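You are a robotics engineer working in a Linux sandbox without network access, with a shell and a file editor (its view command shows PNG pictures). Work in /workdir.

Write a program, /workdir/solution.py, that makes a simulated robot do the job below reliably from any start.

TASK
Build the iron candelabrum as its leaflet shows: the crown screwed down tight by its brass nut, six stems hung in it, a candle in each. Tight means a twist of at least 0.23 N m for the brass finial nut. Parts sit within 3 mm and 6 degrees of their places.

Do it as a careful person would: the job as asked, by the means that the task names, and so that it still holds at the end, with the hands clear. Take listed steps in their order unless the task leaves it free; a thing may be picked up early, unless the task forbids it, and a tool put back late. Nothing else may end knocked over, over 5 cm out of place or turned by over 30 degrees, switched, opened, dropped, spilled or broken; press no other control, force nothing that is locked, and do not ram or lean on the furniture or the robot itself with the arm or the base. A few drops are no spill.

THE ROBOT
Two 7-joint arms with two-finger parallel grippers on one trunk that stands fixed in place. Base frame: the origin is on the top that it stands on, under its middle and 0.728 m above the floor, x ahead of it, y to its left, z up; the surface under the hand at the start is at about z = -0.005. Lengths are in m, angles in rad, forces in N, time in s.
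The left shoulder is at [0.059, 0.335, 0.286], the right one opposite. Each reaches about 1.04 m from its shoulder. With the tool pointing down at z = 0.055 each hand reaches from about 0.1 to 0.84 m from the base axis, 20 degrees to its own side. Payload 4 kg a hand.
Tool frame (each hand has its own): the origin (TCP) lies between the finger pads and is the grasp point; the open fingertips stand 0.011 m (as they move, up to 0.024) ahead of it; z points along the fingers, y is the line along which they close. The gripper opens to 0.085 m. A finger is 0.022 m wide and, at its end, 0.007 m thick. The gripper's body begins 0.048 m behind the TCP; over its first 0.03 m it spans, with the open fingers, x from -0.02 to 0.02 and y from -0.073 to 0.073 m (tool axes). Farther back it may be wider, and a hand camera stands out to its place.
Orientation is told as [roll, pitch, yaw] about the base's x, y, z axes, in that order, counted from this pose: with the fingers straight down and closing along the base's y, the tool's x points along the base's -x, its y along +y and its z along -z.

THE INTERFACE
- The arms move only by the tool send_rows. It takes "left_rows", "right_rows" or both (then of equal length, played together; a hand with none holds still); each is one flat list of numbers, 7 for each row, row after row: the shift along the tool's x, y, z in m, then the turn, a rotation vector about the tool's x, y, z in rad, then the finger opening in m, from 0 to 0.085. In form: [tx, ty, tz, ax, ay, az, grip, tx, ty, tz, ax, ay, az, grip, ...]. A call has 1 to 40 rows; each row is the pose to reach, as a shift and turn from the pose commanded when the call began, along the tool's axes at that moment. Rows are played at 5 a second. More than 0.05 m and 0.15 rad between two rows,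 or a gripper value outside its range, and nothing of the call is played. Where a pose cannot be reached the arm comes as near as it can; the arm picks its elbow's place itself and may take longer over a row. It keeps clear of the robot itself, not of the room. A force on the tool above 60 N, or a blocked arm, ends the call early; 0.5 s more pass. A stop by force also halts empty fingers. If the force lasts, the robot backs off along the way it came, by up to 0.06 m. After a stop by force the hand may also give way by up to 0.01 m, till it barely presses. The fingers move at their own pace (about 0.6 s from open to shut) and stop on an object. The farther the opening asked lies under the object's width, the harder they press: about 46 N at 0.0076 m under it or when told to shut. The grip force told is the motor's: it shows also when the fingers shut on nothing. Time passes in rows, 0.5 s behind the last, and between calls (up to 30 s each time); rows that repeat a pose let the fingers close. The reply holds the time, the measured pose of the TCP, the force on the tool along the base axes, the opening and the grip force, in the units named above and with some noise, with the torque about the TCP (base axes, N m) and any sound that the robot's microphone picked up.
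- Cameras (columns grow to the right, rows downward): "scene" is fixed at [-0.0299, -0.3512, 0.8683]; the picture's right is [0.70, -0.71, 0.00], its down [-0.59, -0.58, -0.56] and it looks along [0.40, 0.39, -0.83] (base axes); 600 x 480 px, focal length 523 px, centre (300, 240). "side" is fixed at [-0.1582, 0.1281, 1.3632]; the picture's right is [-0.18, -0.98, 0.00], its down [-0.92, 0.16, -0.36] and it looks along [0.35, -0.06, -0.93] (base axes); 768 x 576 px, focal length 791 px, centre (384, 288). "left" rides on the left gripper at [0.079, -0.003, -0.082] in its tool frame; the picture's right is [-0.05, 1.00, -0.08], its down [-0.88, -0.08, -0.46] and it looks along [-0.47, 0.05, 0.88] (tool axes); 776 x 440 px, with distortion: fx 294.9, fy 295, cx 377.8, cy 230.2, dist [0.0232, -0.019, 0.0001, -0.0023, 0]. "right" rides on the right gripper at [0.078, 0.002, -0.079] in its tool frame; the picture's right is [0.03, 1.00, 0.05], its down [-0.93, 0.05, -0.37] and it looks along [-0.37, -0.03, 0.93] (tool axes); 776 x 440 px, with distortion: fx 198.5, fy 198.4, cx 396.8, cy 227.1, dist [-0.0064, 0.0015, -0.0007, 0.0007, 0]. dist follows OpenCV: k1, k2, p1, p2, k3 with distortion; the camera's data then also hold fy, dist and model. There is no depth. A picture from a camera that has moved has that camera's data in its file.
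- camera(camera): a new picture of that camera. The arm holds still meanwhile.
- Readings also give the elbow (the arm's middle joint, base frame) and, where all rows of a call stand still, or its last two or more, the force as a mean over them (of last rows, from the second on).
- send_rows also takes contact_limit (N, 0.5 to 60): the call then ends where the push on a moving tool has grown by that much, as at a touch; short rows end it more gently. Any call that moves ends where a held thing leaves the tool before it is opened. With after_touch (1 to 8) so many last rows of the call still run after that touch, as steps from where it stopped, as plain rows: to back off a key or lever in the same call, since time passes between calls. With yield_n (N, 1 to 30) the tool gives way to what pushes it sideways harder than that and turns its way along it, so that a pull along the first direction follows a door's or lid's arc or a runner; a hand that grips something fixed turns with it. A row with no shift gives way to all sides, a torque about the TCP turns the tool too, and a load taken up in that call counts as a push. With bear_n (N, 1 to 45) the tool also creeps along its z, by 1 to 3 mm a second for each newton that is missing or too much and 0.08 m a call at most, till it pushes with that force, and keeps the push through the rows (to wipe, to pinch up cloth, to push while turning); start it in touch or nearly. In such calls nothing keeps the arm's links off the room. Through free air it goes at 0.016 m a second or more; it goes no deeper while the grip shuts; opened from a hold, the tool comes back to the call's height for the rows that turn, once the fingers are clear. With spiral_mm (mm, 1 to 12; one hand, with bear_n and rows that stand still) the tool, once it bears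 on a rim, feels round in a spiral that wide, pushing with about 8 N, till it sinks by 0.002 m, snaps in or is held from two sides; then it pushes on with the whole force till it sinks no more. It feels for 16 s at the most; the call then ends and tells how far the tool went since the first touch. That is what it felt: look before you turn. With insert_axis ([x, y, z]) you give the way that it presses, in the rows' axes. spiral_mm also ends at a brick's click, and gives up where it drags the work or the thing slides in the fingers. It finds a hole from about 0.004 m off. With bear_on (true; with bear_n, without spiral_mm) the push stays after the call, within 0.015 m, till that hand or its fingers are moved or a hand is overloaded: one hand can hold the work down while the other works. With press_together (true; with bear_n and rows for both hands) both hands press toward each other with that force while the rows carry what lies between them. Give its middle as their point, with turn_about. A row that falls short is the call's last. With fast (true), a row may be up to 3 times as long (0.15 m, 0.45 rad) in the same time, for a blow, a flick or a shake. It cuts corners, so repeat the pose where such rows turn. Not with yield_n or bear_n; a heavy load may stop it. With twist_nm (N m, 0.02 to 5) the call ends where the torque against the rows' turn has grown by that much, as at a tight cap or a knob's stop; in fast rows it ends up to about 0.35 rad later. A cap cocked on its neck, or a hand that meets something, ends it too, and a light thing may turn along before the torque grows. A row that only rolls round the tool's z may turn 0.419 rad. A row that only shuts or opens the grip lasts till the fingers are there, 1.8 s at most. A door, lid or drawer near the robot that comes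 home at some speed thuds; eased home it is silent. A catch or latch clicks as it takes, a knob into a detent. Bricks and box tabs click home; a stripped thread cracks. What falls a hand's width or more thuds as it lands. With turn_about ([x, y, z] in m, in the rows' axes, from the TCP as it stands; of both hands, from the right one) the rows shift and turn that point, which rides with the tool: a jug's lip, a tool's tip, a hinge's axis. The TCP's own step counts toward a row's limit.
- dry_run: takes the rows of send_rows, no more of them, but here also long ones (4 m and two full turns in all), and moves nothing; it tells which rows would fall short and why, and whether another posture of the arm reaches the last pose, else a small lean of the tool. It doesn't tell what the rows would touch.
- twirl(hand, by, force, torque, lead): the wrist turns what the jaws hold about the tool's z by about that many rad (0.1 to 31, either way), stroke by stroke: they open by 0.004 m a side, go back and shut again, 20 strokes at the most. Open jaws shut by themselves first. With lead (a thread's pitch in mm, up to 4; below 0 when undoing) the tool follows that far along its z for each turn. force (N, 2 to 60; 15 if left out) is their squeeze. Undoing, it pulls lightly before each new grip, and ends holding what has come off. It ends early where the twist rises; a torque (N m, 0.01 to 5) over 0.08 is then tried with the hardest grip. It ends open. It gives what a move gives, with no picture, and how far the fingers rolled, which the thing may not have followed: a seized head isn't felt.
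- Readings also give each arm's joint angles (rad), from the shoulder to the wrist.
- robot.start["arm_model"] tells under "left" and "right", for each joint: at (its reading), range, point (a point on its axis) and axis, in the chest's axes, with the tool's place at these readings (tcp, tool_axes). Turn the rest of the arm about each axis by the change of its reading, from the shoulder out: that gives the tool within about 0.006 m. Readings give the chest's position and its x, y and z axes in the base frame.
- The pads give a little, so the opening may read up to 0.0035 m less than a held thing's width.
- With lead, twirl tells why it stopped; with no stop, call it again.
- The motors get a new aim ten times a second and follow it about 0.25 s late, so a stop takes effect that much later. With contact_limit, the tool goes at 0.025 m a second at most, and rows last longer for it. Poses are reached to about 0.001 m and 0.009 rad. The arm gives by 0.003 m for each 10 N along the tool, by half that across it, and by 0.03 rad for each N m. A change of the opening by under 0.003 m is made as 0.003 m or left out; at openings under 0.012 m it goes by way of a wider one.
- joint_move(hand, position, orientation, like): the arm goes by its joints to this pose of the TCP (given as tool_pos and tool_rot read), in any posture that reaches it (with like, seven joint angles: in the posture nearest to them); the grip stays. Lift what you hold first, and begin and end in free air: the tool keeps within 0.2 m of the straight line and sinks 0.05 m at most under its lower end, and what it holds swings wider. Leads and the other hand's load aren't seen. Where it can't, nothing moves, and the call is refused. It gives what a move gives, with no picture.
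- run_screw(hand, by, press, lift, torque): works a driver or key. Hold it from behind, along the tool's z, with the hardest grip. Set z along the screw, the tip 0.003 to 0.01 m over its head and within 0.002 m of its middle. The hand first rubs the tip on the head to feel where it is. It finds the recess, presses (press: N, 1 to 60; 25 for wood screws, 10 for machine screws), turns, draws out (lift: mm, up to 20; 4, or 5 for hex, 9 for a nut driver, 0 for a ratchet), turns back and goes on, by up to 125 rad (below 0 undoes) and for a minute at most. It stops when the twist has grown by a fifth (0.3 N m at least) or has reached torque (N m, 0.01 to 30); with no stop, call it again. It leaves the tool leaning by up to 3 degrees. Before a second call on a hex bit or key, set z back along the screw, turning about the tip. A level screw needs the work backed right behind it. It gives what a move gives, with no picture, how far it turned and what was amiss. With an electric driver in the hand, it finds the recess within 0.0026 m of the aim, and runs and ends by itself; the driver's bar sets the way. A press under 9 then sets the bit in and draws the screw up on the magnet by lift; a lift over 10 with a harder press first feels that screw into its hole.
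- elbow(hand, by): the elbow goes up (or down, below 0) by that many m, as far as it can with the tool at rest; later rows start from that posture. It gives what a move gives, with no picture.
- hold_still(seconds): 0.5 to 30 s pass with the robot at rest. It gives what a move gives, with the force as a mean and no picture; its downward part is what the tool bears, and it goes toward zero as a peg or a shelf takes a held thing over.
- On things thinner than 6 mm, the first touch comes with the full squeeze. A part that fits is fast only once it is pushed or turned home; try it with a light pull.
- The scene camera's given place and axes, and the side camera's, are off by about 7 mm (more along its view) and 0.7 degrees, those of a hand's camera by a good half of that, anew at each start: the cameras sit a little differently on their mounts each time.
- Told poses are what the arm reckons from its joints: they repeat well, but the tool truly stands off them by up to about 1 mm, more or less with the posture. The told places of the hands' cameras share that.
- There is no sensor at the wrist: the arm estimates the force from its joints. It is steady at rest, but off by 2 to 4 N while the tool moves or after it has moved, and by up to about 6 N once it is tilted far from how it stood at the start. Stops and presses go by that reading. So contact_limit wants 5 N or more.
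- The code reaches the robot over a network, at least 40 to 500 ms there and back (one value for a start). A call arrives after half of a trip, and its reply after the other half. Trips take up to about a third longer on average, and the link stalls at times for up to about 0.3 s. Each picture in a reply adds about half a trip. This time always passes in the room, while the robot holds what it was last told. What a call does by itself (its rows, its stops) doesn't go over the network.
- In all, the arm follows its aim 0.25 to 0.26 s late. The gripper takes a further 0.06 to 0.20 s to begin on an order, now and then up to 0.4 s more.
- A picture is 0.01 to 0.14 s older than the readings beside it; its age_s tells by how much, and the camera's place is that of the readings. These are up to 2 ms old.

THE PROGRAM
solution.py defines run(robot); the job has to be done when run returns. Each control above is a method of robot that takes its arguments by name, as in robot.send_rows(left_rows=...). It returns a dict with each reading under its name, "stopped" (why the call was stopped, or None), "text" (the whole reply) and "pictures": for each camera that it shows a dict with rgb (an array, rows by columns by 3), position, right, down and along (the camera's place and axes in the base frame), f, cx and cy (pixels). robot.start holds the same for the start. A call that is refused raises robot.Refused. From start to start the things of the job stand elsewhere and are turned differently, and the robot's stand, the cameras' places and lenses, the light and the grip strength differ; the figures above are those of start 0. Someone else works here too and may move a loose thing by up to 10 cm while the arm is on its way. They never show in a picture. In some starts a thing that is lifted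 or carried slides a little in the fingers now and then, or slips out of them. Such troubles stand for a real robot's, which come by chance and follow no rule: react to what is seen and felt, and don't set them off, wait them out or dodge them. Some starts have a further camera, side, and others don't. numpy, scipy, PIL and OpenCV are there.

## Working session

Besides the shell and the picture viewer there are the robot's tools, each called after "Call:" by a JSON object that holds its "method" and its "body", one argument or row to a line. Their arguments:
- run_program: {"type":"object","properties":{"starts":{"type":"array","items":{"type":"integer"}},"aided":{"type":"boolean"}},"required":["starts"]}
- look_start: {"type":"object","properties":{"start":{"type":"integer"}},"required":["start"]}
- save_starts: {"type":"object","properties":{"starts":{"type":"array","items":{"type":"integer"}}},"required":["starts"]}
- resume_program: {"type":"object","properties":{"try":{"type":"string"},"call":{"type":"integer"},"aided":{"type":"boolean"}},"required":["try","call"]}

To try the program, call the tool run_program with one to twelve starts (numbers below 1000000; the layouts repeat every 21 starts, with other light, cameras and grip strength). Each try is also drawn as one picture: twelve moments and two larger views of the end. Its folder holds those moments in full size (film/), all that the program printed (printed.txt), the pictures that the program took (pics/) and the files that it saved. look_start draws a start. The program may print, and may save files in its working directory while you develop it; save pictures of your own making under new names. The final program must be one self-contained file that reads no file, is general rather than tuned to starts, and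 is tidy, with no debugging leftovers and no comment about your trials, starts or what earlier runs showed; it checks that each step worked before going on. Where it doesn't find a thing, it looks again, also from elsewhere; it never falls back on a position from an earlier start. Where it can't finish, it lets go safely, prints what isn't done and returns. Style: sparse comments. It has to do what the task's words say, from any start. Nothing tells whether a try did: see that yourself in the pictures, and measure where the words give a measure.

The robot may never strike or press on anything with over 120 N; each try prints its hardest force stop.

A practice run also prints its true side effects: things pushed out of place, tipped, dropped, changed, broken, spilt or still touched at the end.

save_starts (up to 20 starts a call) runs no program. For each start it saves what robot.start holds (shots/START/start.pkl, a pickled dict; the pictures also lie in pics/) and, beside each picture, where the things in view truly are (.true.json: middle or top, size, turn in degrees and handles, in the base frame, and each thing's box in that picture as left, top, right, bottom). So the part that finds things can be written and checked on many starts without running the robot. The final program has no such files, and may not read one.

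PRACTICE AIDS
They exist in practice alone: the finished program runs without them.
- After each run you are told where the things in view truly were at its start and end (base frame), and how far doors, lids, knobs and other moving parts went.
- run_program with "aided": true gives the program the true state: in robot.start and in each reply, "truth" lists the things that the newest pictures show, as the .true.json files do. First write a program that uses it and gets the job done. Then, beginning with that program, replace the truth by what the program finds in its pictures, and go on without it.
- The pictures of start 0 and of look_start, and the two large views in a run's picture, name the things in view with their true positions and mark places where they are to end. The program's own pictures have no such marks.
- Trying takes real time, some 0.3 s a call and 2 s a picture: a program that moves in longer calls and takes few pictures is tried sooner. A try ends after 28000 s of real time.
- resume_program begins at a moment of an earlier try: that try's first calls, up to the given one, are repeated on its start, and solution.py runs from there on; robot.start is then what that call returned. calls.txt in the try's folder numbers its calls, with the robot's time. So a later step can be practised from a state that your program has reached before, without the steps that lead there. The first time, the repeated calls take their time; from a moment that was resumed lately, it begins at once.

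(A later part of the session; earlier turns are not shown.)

Call:
{"method": "run_program", "body": {
  "starts": [1024,1025,1026,1027,1028,1029,1030,1031,1032,1033,1034,1035]
}}

```text
start 1024: the program ran to its end; ended at 1348 s after 572 calls; force stops 0; side effects: none; picture: runs/046_start1024/film.png
truly, at the start (base frame, m): candelabrum foot middle [0.285, 0.136, 0.074], turned -57.0 degrees; iron crown ring middle [0.248, 0.441, 0.011], turned -93.0 degrees; iron candle stem middle [0.297, -0.09, 0.071], turned -88.0 degrees; thin dinner candle middle [0.166, -0.051, 0.051], turned -88.0 degrees; iron candle stem middle [0.3, -0.163, 0.071], turned -88.0 degrees; thin dinner candle middle [0.168, -0.102, 0.051], turned -88.0 degrees; iron candle stem middle [0.302, -0.236, 0.071], turned -88.0 degrees; thin dinner candle middle [0.17, -0.153, 0.051], turned -88.0 degrees; iron candle stem middle [0.37, -0.088, 0.071], turned -88.0 degrees; thin dinner candle middle [0.171, -0.203, 0.051], turned -88.0 degrees; iron candle stem middle [0.373, -0.161, 0.071], turned -88.0 degrees; thin dinner candle middle [0.173, -0.254, 0.051], turned -88.0 degrees; iron candle stem middle [0.47, -0.2, 0.015], turned 118.0 degrees; thin dinner candle middle [0.175, -0.304, 0.051], turned -88.0 degrees; brass finial nut middle [0.0, 0.251, 0.013], turned 64.0 degrees; candelabrum leaflet middle [0.516, 0.136, 0.139], turned -89.0 degrees
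truly, at the end (base frame, m): candelabrum foot middle [0.285, 0.136, 0.074], turned -59.0 degrees; iron crown ring middle [0.286, 0.136, 0.138], turned -122.0 degrees; iron candle stem middle [0.225, 0.036, 0.116], turned -57.0 degrees; thin dinner candle middle [0.225, 0.035, 0.199], turned -76.0 degrees; iron candle stem middle [0.23, 0.238, 0.116], turned -107.0 degrees; thin dinner candle middle [0.341, 0.033, 0.199], turned -62.0 degrees; iron candle stem middle [0.341, 0.033, 0.116], turned -30.0 degrees; thin dinner candle middle [0.402, 0.132, 0.2], turned -46.0 degrees; iron candle stem middle [0.402, 0.133, 0.116], turned -45.0 degrees; thin dinner candle middle [0.347, 0.234, 0.199], turned -30.0 degrees; iron candle stem middle [0.169, 0.139, 0.116], turned -14.0 degrees; thin dinner candle middle [0.17, 0.139, 0.2], turned -153.0 degrees; iron candle stem middle [0.347, 0.235, 0.116], turned 76.0 degrees; thin dinner candle middle [0.231, 0.238, 0.199], turned -91.0 degrees; brass finial nut middle [0.285, 0.136, 0.159], turned -154.0 degrees; turned oak post middle [-0.047, -0.616, 0.122], turned -88.0 degrees
the stem is not where it should be
The candelabrum is built.

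start 1025: the program ran to its end; ended at 1208 s after 488 calls; force stops 0; side effects: none; picture: runs/046_start1025/film.png
truly, at the start (base frame, m): candelabrum foot middle [0.384, 0.074, 0.065], turned -174.0 degrees; iron crown ring middle [0.411, 0.268, 0.01], turned -99.0 degrees; iron candle stem middle [0.399, -0.118, 0.063], turned -94.0 degrees; thin dinner candle middle [0.281, -0.072, 0.045], turned -94.0 degrees; iron candle stem middle [0.317, -0.226, 0.014], turned 135.0 degrees; thin dinner candle middle [0.278, -0.117, 0.045], turned -94.0 degrees; iron candle stem middle [0.391, -0.247, 0.063], turned -94.0 degrees; thin dinner candle middle [0.275, -0.162, 0.045], turned -94.0 degrees; iron candle stem middle [0.463, -0.122, 0.063], turned -94.0 degrees; thin dinner candle middle [0.272, -0.206, 0.045], turned -94.0 degrees; iron candle stem middle [0.459, -0.186, 0.063], turned -94.0 degrees; thin dinner candle middle [0.269, -0.251, 0.045], turned -94.0 degrees; iron candle stem middle [0.455, -0.251, 0.063], turned -94.0 degrees; thin dinner candle middle [0.266, -0.295, 0.045], turned -94.0 degrees; brass finial nut middle [0.199, 0.271, 0.012], turned -104.0 degrees; candelabrum leaflet middle [0.611, 0.144, 0.12], turned -93.0 degrees
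truly, at the end (base frame, m): candelabrum foot middle [0.384, 0.074, 0.065], turned -175.0 degrees; iron crown ring middle [0.384, 0.075, 0.122], turned -71.0 degrees; iron candle stem middle [0.485, 0.055, 0.103], turned -71.0 degrees; thin dinner candle middle [0.317, -0.003, 0.177], turned -86.0 degrees; iron candle stem middle [0.417, -0.023, 0.103], turned 24.0 degrees; thin dinner candle middle [0.417, -0.024, 0.177], turned -101.0 degrees; iron candle stem middle [0.284, 0.094, 0.103], turned -86.0 degrees; thin dinner candle middle [0.486, 0.054, 0.177], turned -56.0 degrees; iron candle stem middle [0.316, -0.003, 0.103], turned -71.0 degrees; thin dinner candle middle [0.453, 0.152, 0.177], turned -41.0 degrees; iron candle stem middle [0.452, 0.152, 0.103], turned -86.0 degrees; thin dinner candle middle [0.284, 0.094, 0.177], turned -87.0 degrees; iron candle stem middle [0.351, 0.172, 0.103], turned -102.0 degrees; thin dinner candle middle [0.351, 0.172, 0.177], turned -102.0 degrees; brass finial nut middle [0.384, 0.074, 0.141], turned 129.0 degrees; turned oak post middle [0.039, -0.624, 0.064], turned -94.0 degrees
The candelabrum is built.

start 1026: the program ran to its end; ended at 1229 s after 493 calls; force stops 0; side effects: none; picture: runs/046_start1026/film.png
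truly, at the start (base frame, m): candelabrum foot middle [0.411, -0.174, 0.065], turned 82.0 degrees; iron crown ring middle [0.255, 0.111, 0.008], turned 121.0 degrees; iron candle stem middle [0.441, -0.346, 0.062], turned -85.0 degrees; thin dinner candle middle [0.315, -0.317, 0.044], turned -85.0 degrees; iron candle stem middle [0.446, -0.412, 0.062], turned -85.0 degrees; thin dinner candle middle [0.319, -0.363, 0.044], turned -85.0 degrees; iron candle stem middle [0.452, -0.479, 0.062], turned -85.0 degrees; thin dinner candle middle [0.323, -0.409, 0.044], turned -85.0 degrees; iron candle stem middle [0.507, -0.341, 0.062], turned -85.0 degrees; thin dinner candle middle [0.327, -0.455, 0.044], turned -85.0 degrees; iron candle stem middle [0.585, -0.402, 0.012], turned -139.0 degrees; thin dinner candle middle [0.331, -0.501, 0.044], turned -85.0 degrees; iron candle stem middle [0.594, -0.471, 0.012], turned -170.0 degrees; thin dinner candle middle [0.335, -0.547, 0.044], turned -85.0 degrees; brass finial nut middle [0.235, -0.14, 0.01], turned -15.0 degrees; candelabrum leaflet middle [0.596, -0.056, 0.131], turned -87.0 degrees
truly, at the end (base frame, m): candelabrum foot middle [0.411, -0.174, 0.065], turned 82.0 degrees; iron crown ring middle [0.412, -0.174, 0.123], turned 120.0 degrees; iron candle stem middle [0.36, -0.267, 0.104], turned -44.0 degrees; thin dinner candle middle [0.306, -0.176, 0.18], turned -119.0 degrees; iron candle stem middle [0.518, -0.173, 0.104], turned -29.0 degrees; thin dinner candle middle [0.466, -0.267, 0.18], turned -59.0 degrees; iron candle stem middle [0.358, -0.083, 0.104], turned -15.0 degrees; thin dinner candle middle [0.36, -0.268, 0.18], turned -75.0 degrees; iron candle stem middle [0.464, -0.081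, 0.104], turned -45.0 degrees; thin dinner candle middle [0.464, -0.082, 0.18], turned -30.0 degrees; iron candle stem middle [0.306, -0.175, 0.104], turned 155.0 degrees; thin dinner candle middle [0.358, -0.083, 0.18], turned -15.0 degrees; iron candle stem middle [0.466, -0.266, 0.104], turned 12.0 degrees; thin dinner candle middle [0.518, -0.173, 0.18], turned 15.0 degrees; brass finial nut middle [0.411, -0.174, 0.143], turned 145.0 degrees; ice bucket middle [0.131, -0.549, 0.086], turned -151.0 degrees
the stem is not where it should be
no free way for the right arm
no free way for the right arm
no free way for the right arm
The candelabrum is built.

start 1027: the program ran to its end; ended at 1228 s after 517 calls; force stops 0; side effects: none; picture: runs/046_start1027/film.png
truly, at the start (base frame, m): candelabrum foot middle [0.34, 0.012, 0.064], turned 45.0 degrees; iron crown ring middle [0.262, 0.334, 0.005], turned -14.0 degrees; iron candle stem middle [0.372, -0.157, 0.009], turned 39.0 degrees; thin dinner candle middle [0.292, -0.118, 0.043], turned -90.0 degrees; iron candle stem middle [0.422, -0.228, 0.062], turned -90.0 degrees; thin dinner candle middle [0.292, -0.166, 0.043], turned -90.0 degrees; iron candle stem middle [0.422, -0.297, 0.062], turned -90.0 degrees; thin dinner candle middle [0.292, -0.214, 0.043], turned -90.0 degrees; iron candle stem middle [0.491, -0.159, 0.062], turned -90.0 degrees; thin dinner candle middle [0.293, -0.262, 0.043], turned -90.0 degrees; iron candle stem middle [0.491, -0.227, 0.062], turned -90.0 degrees; thin dinner candle middle [0.293, -0.309, 0.043], turned -90.0 degrees; iron candle stem middle [0.557, -0.3, 0.009], turned 145.0 degrees; thin dinner candle middle [0.293, -0.357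, 0.043], turned -90.0 degrees; brass finial nut middle [0.33, 0.181, 0.007], turned -27.0 degrees; small red wine bottle middle [0.298, -0.565, 0.005], turned 90.0 degrees
truly, at the end (base frame, m): candelabrum foot middle [0.34, 0.012, 0.064], turned 45.0 degrees; iron crown ring middle [0.341, 0.013, 0.125], turned -1.0 degrees; iron candle stem middle [0.395, -0.084, 0.105], turned 17.0 degrees; thin dinner candle middle [0.285, -0.082, 0.183], turned -75.0 degrees; iron candle stem middle [0.45, 0.012, 0.105], turned -90.0 degrees; thin dinner candle middle [0.395, -0.084, 0.183], turned -78.0 degrees; iron candle stem middle [0.231, 0.013, 0.105], turned -65.0 degrees; thin dinner candle middle [0.45, 0.011, 0.183], turned -60.0 degrees; iron candle stem middle [0.285, -0.082, 0.105], turned -90.0 degrees; thin dinner candle middle [0.396, 0.107, 0.183], turned -45.0 degrees; iron candle stem middle [0.396, 0.107, 0.105], turned -41.0 degrees; thin dinner candle middle [0.23, 0.013, 0.183], turned -76.0 degrees; iron candle stem middle [0.287, 0.109, 0.105], turned -151.0 degrees; thin dinner candle middle [0.287, 0.109, 0.183], turned -121.0 degrees; brass finial nut middle [0.34, 0.012, 0.145], turned -71.0 degrees; opened merlot bottle middle [0.117, 0.541, 0.146], turned -37.0 degrees
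the stem has moved in the fingers
no free way for the right arm
no free way for the right arm
no free way for the right arm
The candelabrum is built.

start 1028: the program ran to its end; ended at 1078 s after 469 calls; force stops 0; side effects: none; picture: runs/046_start1028/film.png
truly, at the start (base frame, m): candelabrum foot middle [0.252, 0.068, 0.077], turned 158.0 degrees; iron crown ring middle [0.268, 0.45, 0.013], turned -86.0 degrees; iron candle stem middle [0.326, -0.124, 0.074], turned -89.0 degrees; thin dinner candle middle [0.193, -0.082, 0.054], turned -89.0 degrees; iron candle stem middle [0.328, -0.198, 0.074], turned -89.0 degrees; thin dinner candle middle [0.194, -0.134, 0.054], turned -89.0 degrees; iron candle stem middle [0.329, -0.273, 0.074], turned -89.0 degrees; thin dinner candle middle [0.195, -0.186, 0.054], turned -89.0 degrees; iron candle stem middle [0.456, -0.158, 0.018], turned 171.0 degrees; thin dinner candle middle [0.196, -0.238, 0.054], turned -89.0 degrees; iron candle stem middle [0.402, -0.197, 0.074], turned -89.0 degrees; thin dinner candle middle [0.197, -0.289, 0.054], turned -89.0 degrees; iron candle stem middle [0.502, -0.339, 0.018], turned -35.0 degrees; thin dinner candle middle [0.198, -0.341, 0.054], turned -89.0 degrees; brass finial nut middle [0.081, 0.221, 0.015], turned -159.0 degrees; framed grape picture middle [0.571, -0.559, 0.084], turned 1.0 degrees
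truly, at the end (base frame, m): candelabrum foot middle [0.252, 0.068, 0.077], turned 158.0 degrees; iron crown ring middle [0.252, 0.068, 0.143], turned -90.0 degrees; iron candle stem middle [0.355, 0.128, 0.121], turned -75.0 degrees; thin dinner candle middle [0.149, 0.009, 0.206], turned -76.0 degrees; iron candle stem middle [0.251, -0.051, 0.121], turned -60.0 degrees; thin dinner candle middle [0.251, -0.051, 0.206], turned -75.0 degrees; iron candle stem middle [0.149, 0.128, 0.121], turned 30.0 degrees; thin dinner candle middle [0.356, 0.009, 0.206], turned -60.0 degrees; iron candle stem middle [0.252, 0.188, 0.121], turned 134.0 degrees; thin dinner candle middle [0.355, 0.128, 0.206], turned -75.0 degrees; iron candle stem middle [0.149, 0.009, 0.121], turned -60.0 degrees; thin dinner candle middle [0.252, 0.188, 0.206], turned -60.0 degrees; iron candle stem middle [0.355, 0.009, 0.121], turned 123.0 degrees; thin dinner candle middle [0.149, 0.128, 0.206], turned -150.0 degrees; brass finial nut middle [0.252, 0.068, 0.165], turned -1.0 degrees; carafe middle [0.02, 0.606, 0.131], turned -60.0 degrees
The candelabrum is built.

start 1029: the program ran to its end; ended at 1213 s after 475 calls; force stops 0; side effects: none; picture: runs/046_start1029/film.png
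truly, at the start (base frame, m): candelabrum foot middle [0.346, 0.125, 0.068], turned 40.0 degrees; iron crown ring middle [0.246, 0.43, 0.008], turned -88.0 degrees; iron candle stem middle [0.38, -0.032, 0.065], turned -84.0 degrees; thin dinner candle middle [0.247, -0.003, 0.046], turned -84.0 degrees; iron candle stem middle [0.387, -0.101, 0.065], turned -84.0 degrees; thin dinner candle middle [0.252, -0.051, 0.046], turned -84.0 degrees; iron candle stem middle [0.394, -0.17, 0.065], turned -84.0 degrees; thin dinner candle middle [0.257, -0.099, 0.046], turned -84.0 degrees; iron candle stem middle [0.449, -0.024, 0.065], turned -84.0 degrees; thin dinner candle middle [0.262, -0.147, 0.046], turned -84.0 degrees; iron candle stem middle [0.456, -0.094, 0.065], turned -84.0 degrees; thin dinner candle middle [0.267, -0.195, 0.046], turned -84.0 degrees; iron candle stem middle [0.547, -0.145, 0.012], turned 133.0 degrees; thin dinner candle middle [0.272, -0.243, 0.046], turned -84.0 degrees; brass finial nut middle [0.18, 0.217, 0.01], turned 121.0 degrees; candelabrum leaflet middle [0.538, 0.282, 0.118], turned -80.0 degrees
truly, at the end (base frame, m): candelabrum foot middle [0.346, 0.125, 0.068], turned 40.0 degrees; iron crown ring middle [0.347, 0.125, 0.129], turned -120.0 degrees; iron candle stem middle [0.458, 0.125, 0.109], turned -45.0 degrees; thin dinner candle middle [0.291, 0.029, 0.188], turned -90.0 degrees; iron candle stem middle [0.291, 0.029, 0.109], turned -45.0 degrees; thin dinner candle middle [0.403, 0.029, 0.188], turned -60.0 degrees; iron candle stem middle [0.292, 0.221, 0.109], turned -15.0 degrees; thin dinner candle middle [0.459, 0.124, 0.188], turned -45.0 degrees; iron candle stem middle [0.403, 0.22, 0.109], turned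 -15.0 degrees; thin dinner candle middle [0.237, 0.125, 0.188], turned -30.0 degrees; iron candle stem middle [0.237, 0.125, 0.109], turned -120.0 degrees; thin dinner candle middle [0.403, 0.22, 0.188], turned -15.0 degrees; iron candle stem middle [0.403, 0.029, 0.109], turned -54.0 degrees; thin dinner candle middle [0.292, 0.221, 0.188], turned -15.0 degrees; brass finial nut middle [0.346, 0.125, 0.149], turned 131.0 degrees; turned oak post middle [0.127, -0.59, 0.052], turned -84.0 degrees
The candelabrum is built.

start 1030: the program ran to its end; ended at 1141 s after 484 calls; force stops 0; side effects: none; picture: runs/046_start1030/film.png
truly, at the start (base frame, m): candelabrum foot middle [0.135, 0.141, 0.065], turned 105.0 degrees; iron crown ring middle [0.237, 0.412, 0.01], turned -84.0 degrees; iron candle stem middle [0.343, -0.081, 0.062], turned -89.0 degrees; thin dinner candle middle [0.225, -0.045, 0.045], turned -89.0 degrees; iron candle stem middle [0.344, -0.145, 0.062], turned -89.0 degrees; thin dinner candle middle [0.226, -0.09, 0.045], turned -89.0 degrees; iron candle stem middle [0.345, -0.21, 0.062], turned -89.0 degrees; thin dinner candle middle [0.227, -0.134, 0.045], turned -89.0 degrees; iron candle stem middle [0.479, -0.058, 0.013], turned -174.0 degrees; thin dinner candle middle [0.228, -0.179, 0.045], turned -89.0 degrees; iron candle stem middle [0.408, -0.144, 0.062], turned -89.0 degrees; thin dinner candle middle [0.229, -0.224, 0.045], turned -89.0 degrees; iron candle stem middle [0.519, -0.212, 0.013], turned -1.0 degrees; thin dinner candle middle [0.23, -0.269, 0.045], turned -89.0 degrees; brass finial nut middle [0.322, 0.199, 0.012], turned -69.0 degrees; candelabrum leaflet middle [0.49, 0.242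, 0.131], turned -86.0 degrees
truly, at the end (base frame, m): candelabrum foot middle [0.135, 0.141, 0.065], turned 101.0 degrees; iron crown ring middle [0.135, 0.142, 0.122], turned -35.0 degrees; iron candle stem middle [0.127, 0.039, 0.103], turned -50.0 degrees; thin dinner candle middle [0.126, 0.038, 0.176], turned -65.0 degrees; iron candle stem middle [0.228, 0.186, 0.103], turned -65.0 degrees; thin dinner candle middle [0.22, 0.082, 0.176], turned -80.0 degrees; iron candle stem middle [0.144, 0.244, 0.103], turned -130.0 degrees; thin dinner candle middle [0.042, 0.097, 0.176], turned -88.0 degrees; iron candle stem middle [0.219, 0.083, 0.103], turned -86.0 degrees; thin dinner candle middle [0.228, 0.185, 0.176], turned -65.0 degrees; iron candle stem middle [0.042, 0.098, 0.103], turned -50.0 degrees; thin dinner candle middle [0.051, 0.2, 0.176], turned 160.0 degrees; iron candle stem middle [0.05, 0.2, 0.103], turned -14.0 degrees; thin dinner candle middle [0.144, 0.244, 0.176], turned -155.0 degrees; brass finial nut middle [0.135, 0.141, 0.141], turned -121.0 degrees; framed grape picture middle [-0.021, 0.552, 0.074], turned -165.0 degrees
The candelabrum is built.

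start 1031: the program ran to its end; ended at 1181 s after 500 calls; force stops 0; side effects: none; picture: runs/046_start1031/film.png
truly, at the start (base frame, m): candelabrum foot middle [0.292, -0.224, 0.063], turned 144.0 degrees; iron crown ring middle [0.245, 0.088, 0.007], turned -22.0 degrees; iron candle stem middle [0.377, -0.36, 0.06], turned -86.0 degrees; thin dinner candle middle [0.26, -0.329, 0.043], turned -86.0 degrees; iron candle stem middle [0.381, -0.426, 0.06], turned -86.0 degrees; thin dinner candle middle [0.263, -0.374, 0.043], turned -86.0 degrees; iron candle stem middle [0.386, -0.491, 0.06], turned -86.0 degrees; thin dinner candle middle [0.266, -0.42, 0.043], turned -86.0 degrees; iron candle stem middle [0.442, -0.356, 0.06], turned -86.0 degrees; thin dinner candle middle [0.269, -0.465, 0.043], turned -86.0 degrees; iron candle stem middle [0.447, -0.422, 0.06], turned -86.0 degrees; thin dinner candle middle [0.272, -0.511, 0.043], turned -86.0 degrees; iron candle stem middle [0.451, -0.487, 0.06], turned -86.0 degrees; thin dinner candle middle [0.275, -0.556, 0.043], turned -86.0 degrees; brass finial nut middle [0.233, -0.048, 0.009], turned -10.0 degrees; candelabrum leaflet middle [0.494, -0.08, 0.114], turned -86.0 degrees
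truly, at the end (base frame, m): candelabrum foot middle [0.316, -0.194, 0.063], turned 144.0 degrees; iron crown ring middle [0.317, -0.194, 0.121], turned 30.0 degrees; iron candle stem middle [0.407, -0.247, 0.101], turned -76.0 degrees; thin dinner candle middle [0.227, -0.246, 0.176], turned -60.0 degrees; iron candle stem middle [0.317, -0.089, 0.101], turned -15.0 degrees; thin dinner candle middle [0.316, -0.298, 0.176], turned -91.0 degrees; iron candle stem middle [0.226, -0.142, 0.101], turned 34.0 degrees; thin dinner candle middle [0.407, -0.247, 0.176], turned -45.0 degrees; iron candle stem middle [0.408, -0.142, 0.101], turned -28.0 degrees; thin dinner candle middle [0.408, -0.142, 0.176], turned -28.0 degrees; iron candle stem middle [0.316, -0.298, 0.101], turned -32.0 degrees; thin dinner candle middle [0.317, -0.089, 0.176], turned -46.0 degrees; iron candle stem middle [0.226, -0.246, 0.101], turned -120.0 degrees; thin dinner candle middle [0.227, -0.141, 0.176], turned -76.0 degrees; brass finial nut middle [0.316, -0.194, 0.14], turned 137.0 degrees; oak stave middle [0.203, 0.52, 0.088], turned -86.0 degrees
The candelabrum is built.

start 1032: the program ran to its end; ended at 1201 s after 480 calls; force stops 0; side effects: none; picture: runs/046_start1032/film.png
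truly, at the start (base frame, m): candelabrum foot middle [0.352, 0.051, 0.069], turned 65.0 degrees; iron crown ring middle [0.273, 0.424, 0.005], turned 168.0 degrees; iron candle stem middle [0.346, -0.095, 0.066], turned -92.0 degrees; thin dinner candle middle [0.225, -0.046, 0.046], turned -92.0 degrees; iron candle stem middle [0.344, -0.169, 0.066], turned -92.0 degrees; thin dinner candle middle [0.223, -0.098, 0.046], turned -92.0 degrees; iron candle stem middle [0.341, -0.243, 0.066], turned -92.0 degrees; thin dinner candle middle [0.221, -0.149, 0.046], turned -92.0 degrees; iron candle stem middle [0.5, -0.094, 0.009], turned -142.0 degrees; thin dinner candle middle [0.22, -0.2, 0.046], turned -92.0 degrees; iron candle stem middle [0.521, -0.15, 0.01], turned 101.0 degrees; thin dinner candle middle [0.218, -0.252, 0.046], turned -92.0 degrees; iron candle stem middle [0.415, -0.245, 0.066], turned -92.0 degrees; thin dinner candle middle [0.216, -0.303, 0.046], turned -92.0 degrees; brass finial nut middle [0.295, 0.218, 0.007], turned 27.0 degrees; candelabrum leaflet middle [0.575, 0.255, 0.125], turned -95.0 degrees
truly, at the end (base frame, m): candelabrum foot middle [0.367, 0.068, 0.069], turned 65.0 degrees; iron crown ring middle [0.368, 0.068, 0.134], turned 130.0 degrees; iron candle stem middle [0.443, -0.023, 0.112], turned -80.0 degrees; thin dinner candle middle [0.252, 0.047, 0.197], turned -80.0 degrees; iron candle stem middle [0.485, 0.089, 0.112], turned -65.0 degrees; thin dinner candle middle [0.328, -0.044, 0.197], turned -80.0 degrees; iron candle stem middle [0.252, 0.047, 0.112], turned -140.0 degrees; thin dinner candle middle [0.444, -0.023, 0.197], turned -65.0 degrees; iron candle stem middle [0.328, -0.043, 0.112],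 turned -19.0 degrees; thin dinner candle middle [0.485, 0.088, 0.197], turned -49.0 degrees; iron candle stem middle [0.408, 0.178, 0.112], turned 40.0 degrees; thin dinner candle middle [0.409, 0.178, 0.197], turned -35.0 degrees; iron candle stem middle [0.292, 0.159, 0.112], turned -5.0 degrees; thin dinner candle middle [0.292, 0.159, 0.197], turned -5.0 degrees; brass finial nut middle [0.367, 0.068, 0.155], turned -80.0 degrees; turned oak post middle [-0.008, -0.583, 0.06], turned -92.0 degrees
The candelabrum is built.

start 1033: the program ran to its end; ended at 1037 s after 458 calls; force stops 0; side effects: none; picture: runs/046_start1033/film.png
truly, at the start (base frame, m): candelabrum foot middle [0.393, 0.165, 0.071], turned -106.0 degrees; iron crown ring middle [0.274, 0.521, 0.01], turned 33.0 degrees; iron candle stem middle [0.441, -0.012, 0.068], turned -84.0 degrees; thin dinner candle middle [0.306, 0.016, 0.048], turned -84.0 degrees; iron candle stem middle [0.448, -0.083, 0.068], turned -84.0 degrees; thin dinner candle middle [0.311, -0.033, 0.048], turned -84.0 degrees; iron candle stem middle [0.446, -0.2, 0.068], turned 126.0 degrees; thin dinner candle middle [0.316, -0.082, 0.048], turned -84.0 degrees; iron candle stem middle [0.61, 0.007, 0.014], turned -77.0 degrees; thin dinner candle middle [0.321, -0.131, 0.048], turned -84.0 degrees; iron candle stem middle [0.519, -0.076, 0.068], turned -84.0 degrees; thin dinner candle middle [0.326, -0.181, 0.048], turned -84.0 degrees; iron candle stem middle [0.601, -0.123, 0.014], turned 132.0 degrees; thin dinner candle middle [0.331, -0.23, 0.048], turned -84.0 degrees; brass finial nut middle [0.327, 0.305, 0.012], turned 46.0 degrees; candelabrum leaflet middle [0.63,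 0.34, 0.143], turned -86.0 degrees
truly, at the end (base frame, m): candelabrum foot middle [0.393, 0.165, 0.071], turned -106.0 degrees; iron crown ring middle [0.394, 0.165, 0.134], turned 30.0 degrees; iron candle stem middle [0.492, 0.221, 0.113], turned -60.0 degrees; thin dinner candle middle [0.295, 0.108, 0.194], turned -75.0 degrees; iron candle stem middle [0.295, 0.222, 0.113], turned -105.0 degrees; thin dinner candle middle [0.393, 0.051, 0.194], turned -75.0 degrees; iron candle stem middle [0.492, 0.108, 0.113], turned 155.0 degrees; thin dinner candle middle [0.492, 0.108, 0.194], turned -60.0 degrees; iron candle stem middle [0.394, 0.279, 0.113], turned -101.0 degrees; thin dinner candle middle [0.492, 0.221, 0.194], turned -45.0 degrees; iron candle stem middle [0.393, 0.051, 0.113], turned -105.0 degrees; thin dinner candle middle [0.295, 0.222, 0.194], turned -75.0 degrees; iron candle stem middle [0.295, 0.108, 0.113], turned 103.0 degrees; thin dinner candle middle [0.395, 0.279, 0.194], turned -75.0 degrees; brass finial nut middle [0.393, 0.165, 0.154], turned 129.0 degrees; turned oak post middle [0.138, -0.561, 0.068], turned -84.0 degrees
The candelabrum is built.

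start 1034: the program ran to its end; ended at 1411 s after 592 calls; force stops 0; side effects: none; picture: runs/046_start1034/film.png
truly, at the start (base frame, m): candelabrum foot middle [0.284, 0.1, 0.071], turned 39.0 degrees; iron crown ring middle [0.337, 0.433, 0.012], turned -103.0 degrees; iron candle stem middle [0.341, -0.085, 0.068], turned -93.0 degrees; thin dinner candle middle [0.218, -0.036, 0.049], turned -93.0 degrees; iron candle stem middle [0.337, -0.153, 0.068], turned -93.0 degrees; thin dinner candle middle [0.215, -0.084, 0.049], turned -93.0 degrees; iron candle stem middle [0.333, -0.222, 0.068], turned -93.0 degrees; thin dinner candle middle [0.213, -0.132, 0.049], turned -93.0 degrees; iron candle stem middle [0.506, -0.089, 0.015], turned -39.0 degrees; thin dinner candle middle [0.21, -0.18, 0.049], turned -93.0 degrees; iron candle stem middle [0.526, -0.161, 0.016], turned -168.0 degrees; thin dinner candle middle [0.207, -0.227, 0.049], turned -93.0 degrees; iron candle stem middle [0.44, -0.251, 0.016], turned -146.0 degrees; thin dinner candle middle [0.204, -0.275, 0.049], turned -93.0 degrees; brass finial nut middle [0.25, 0.262, 0.014], turned -60.0 degrees; candelabrum leaflet middle [0.579, 0.184, 0.138], turned -93.0 degrees
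truly, at the end (base frame, m): candelabrum foot middle [0.284, 0.1, 0.071], turned 39.0 degrees; iron crown ring middle [0.285, 0.1, 0.131], turned -140.0 degrees; iron candle stem middle [0.389, 0.063, 0.111], turned -65.0 degrees; thin dinner candle middle [0.201, 0.03, 0.19], turned -80.0 degrees; iron candle stem middle [0.369, 0.172, 0.111], turned -125.0 degrees; thin dinner candle middle [0.304, -0.008, 0.19], turned -80.0 degrees; iron candle stem middle [0.2, 0.03, 0.111], turned -50.0 degrees; thin dinner candle middle [0.389, 0.063, 0.19], turned -65.0 degrees; iron candle stem middle [0.304, -0.007, 0.111], turned -110.0 degrees; thin dinner candle middle [0.37, 0.172, 0.19], turned -50.0 degrees; iron candle stem middle [0.266, 0.208, 0.111], turned 49.0 degrees; thin dinner candle middle [0.182, 0.138, 0.19], turned -80.0 degrees; iron candle stem middle [0.181, 0.138, 0.111], turned -64.0 degrees; thin dinner candle middle [0.266, 0.208, 0.19], turned -5.0 degrees; brass finial nut middle [0.284, 0.1, 0.151], turned -134.0 degrees; opened syrah bottle middle [0.098, 0.576, 0.162], turned 119.0 degrees
the crown is not where it should be
the nut is not where it should be
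the stem is not where it should be
The candelabrum is built.

start 1035: the program ran to its end; ended at 1218 s after 509 calls; force stops 0; side effects: none; picture: runs/046_start1035/film.png
truly, at the start (base frame, m): candelabrum foot middle [0.404, 0.221, 0.067], turned -157.0 degrees; iron crown ring middle [0.25, 0.46, 0.007], turned -7.0 degrees; iron candle stem middle [0.428, -0.066, 0.064], turned -85.0 degrees; thin dinner candle middle [0.295, -0.036, 0.045], turned -85.0 degrees; iron candle stem middle [0.434, -0.136, 0.064], turned -85.0 degrees; thin dinner candle middle [0.299, -0.084, 0.045], turned -85.0 degrees; iron candle stem middle [0.44, -0.206, 0.064], turned -85.0 degrees; thin dinner candle middle [0.303, -0.133, 0.045], turned -85.0 degrees; iron candle stem middle [0.498, -0.06, 0.064], turned -85.0 degrees; thin dinner candle middle [0.307, -0.182, 0.045], turned -85.0 degrees; iron candle stem middle [0.589, -0.071, 0.011], turned 84.0 degrees; thin dinner candle middle [0.312, -0.23, 0.045], turned -85.0 degrees; iron candle stem middle [0.545, -0.232, 0.064], turned -33.0 degrees; thin dinner candle middle [0.316, -0.279, 0.045], turned -85.0 degrees; brass finial nut middle [0.22, 0.28, 0.009], turned -38.0 degrees; candelabrum leaflet middle [0.614, 0.278, 0.126], turned -83.0 degrees
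truly, at the end (base frame, m): candelabrum foot middle [0.406, 0.221, 0.067], turned -158.0 degrees; iron crown ring middle [0.406, 0.221, 0.129], turned -11.0 degrees; iron candle stem middle [0.516, 0.198, 0.108], turned -87.0 degrees; thin dinner candle middle [0.332, 0.136, 0.189], turned -56.0 degrees; iron candle stem middle [0.332, 0.136, 0.108], turned -116.0 degrees; thin dinner candle middle [0.442, 0.113, 0.189], turned -56.0 degrees; iron candle stem middle [0.442, 0.114, 0.108], turned -26.0 degrees; thin dinner candle middle [0.516, 0.198, 0.189], turned -56.0 degrees; iron candle stem middle [0.48, 0.305, 0.108], turned -56.0 degrees; thin dinner candle middle [0.481, 0.305, 0.189], turned -34.0 degrees; iron candle stem middle [0.37, 0.327, 0.108], turned -103.0 degrees; thin dinner candle middle [0.37, 0.326, 0.189], turned -56.0 degrees; iron candle stem middle [0.295, 0.243, 0.108], turned -13.0 degrees; thin dinner candle middle [0.295, 0.243, 0.189], turned -116.0 degrees; brass finial nut middle [0.406, 0.221, 0.15], turned -75.0 degrees; turned oak post middle [0.122, -0.603, 0.064], turned -85.0 degrees
the crown is not where it should be
The candelabrum is built.
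```

```bash
cd /workdir && ls runs/046_start1031 && cat dev/t_end.py | head -40; for s in 1024 1031; do grep -n "twirl" runs/046_start$s/calls.txt | cut -c1-260; done
```

```text
calls.txt
film
film.png
pics
printed.txt
solution.py
"last true heights of candles over their stems"
import pickle,sys,numpy as np
for name in sys.argv[1:]:
    raw=pickle.load(open('/workdir/runs/'+name+'/states.pkl','rb'))[1]; C=[];S=[]
    for r in raw[::-1][:8]:
        for x in r[2] or []:
            w=x['name'].split(); L=S if 'stem' in w[-2:] and 'rack' not in w else C if 'candle' in w[-2:] and 'strip' not in w else None
            if L is not None and not any(np.linalg.norm(np.subtract(x['centre'],o['centre']))<.01 for o in L): L.append(x)
    out=[]
    for c in C:
        s=min(S,key=lambda s:np.linalg.norm(np.subtract(s['centre'],c['centre']))); d=np.subtract(c['centre'],s['centre'])*1000
        out.append('%.0f/%.1f/t%d,%d'%(d[2],np.hypot(*d[:2]),c['tilt'],s['tilt']))
    print(name,*out)
160:160 364.8 s twirl
162:162 379.4 s twirl
164:164 393.3 s twirl
166:166 407.2 s twirl
168:168 421.1 s twirl
170:170 434.9 s twirl
172:172 448.8 s twirl
174:174 462.7 s twirl
176:176 476.6 s twirl
178:178 490.5 s twirl
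180:180 504.1 s twirl
182:182 518.1 s twirl
184:184 532.3 s twirl
186:186 549.5 s twirl
189:189 562.9 s twirl
193:193 576.0 s twirl
157:157 343.0 s twirl
159:159 357.1 s twirl
161:161 371.3 s twirl
163:163 385.2 s twirl
165:165 399.1 s twirl
167:167 413.0 s twirl
169:169 426.9 s twirl
171:171 440.8 s twirl
173:173 454.8 s twirl
175:175 468.7 s twirl
177:177 482.6 s twirl
179:179 496.5 s twirl
181:181 510.5 s twirl
183:183 524.4 s twirl
185:185 545.3 s twirl
188:188 558.2 s twirl
192:192 571.1 s twirl
```

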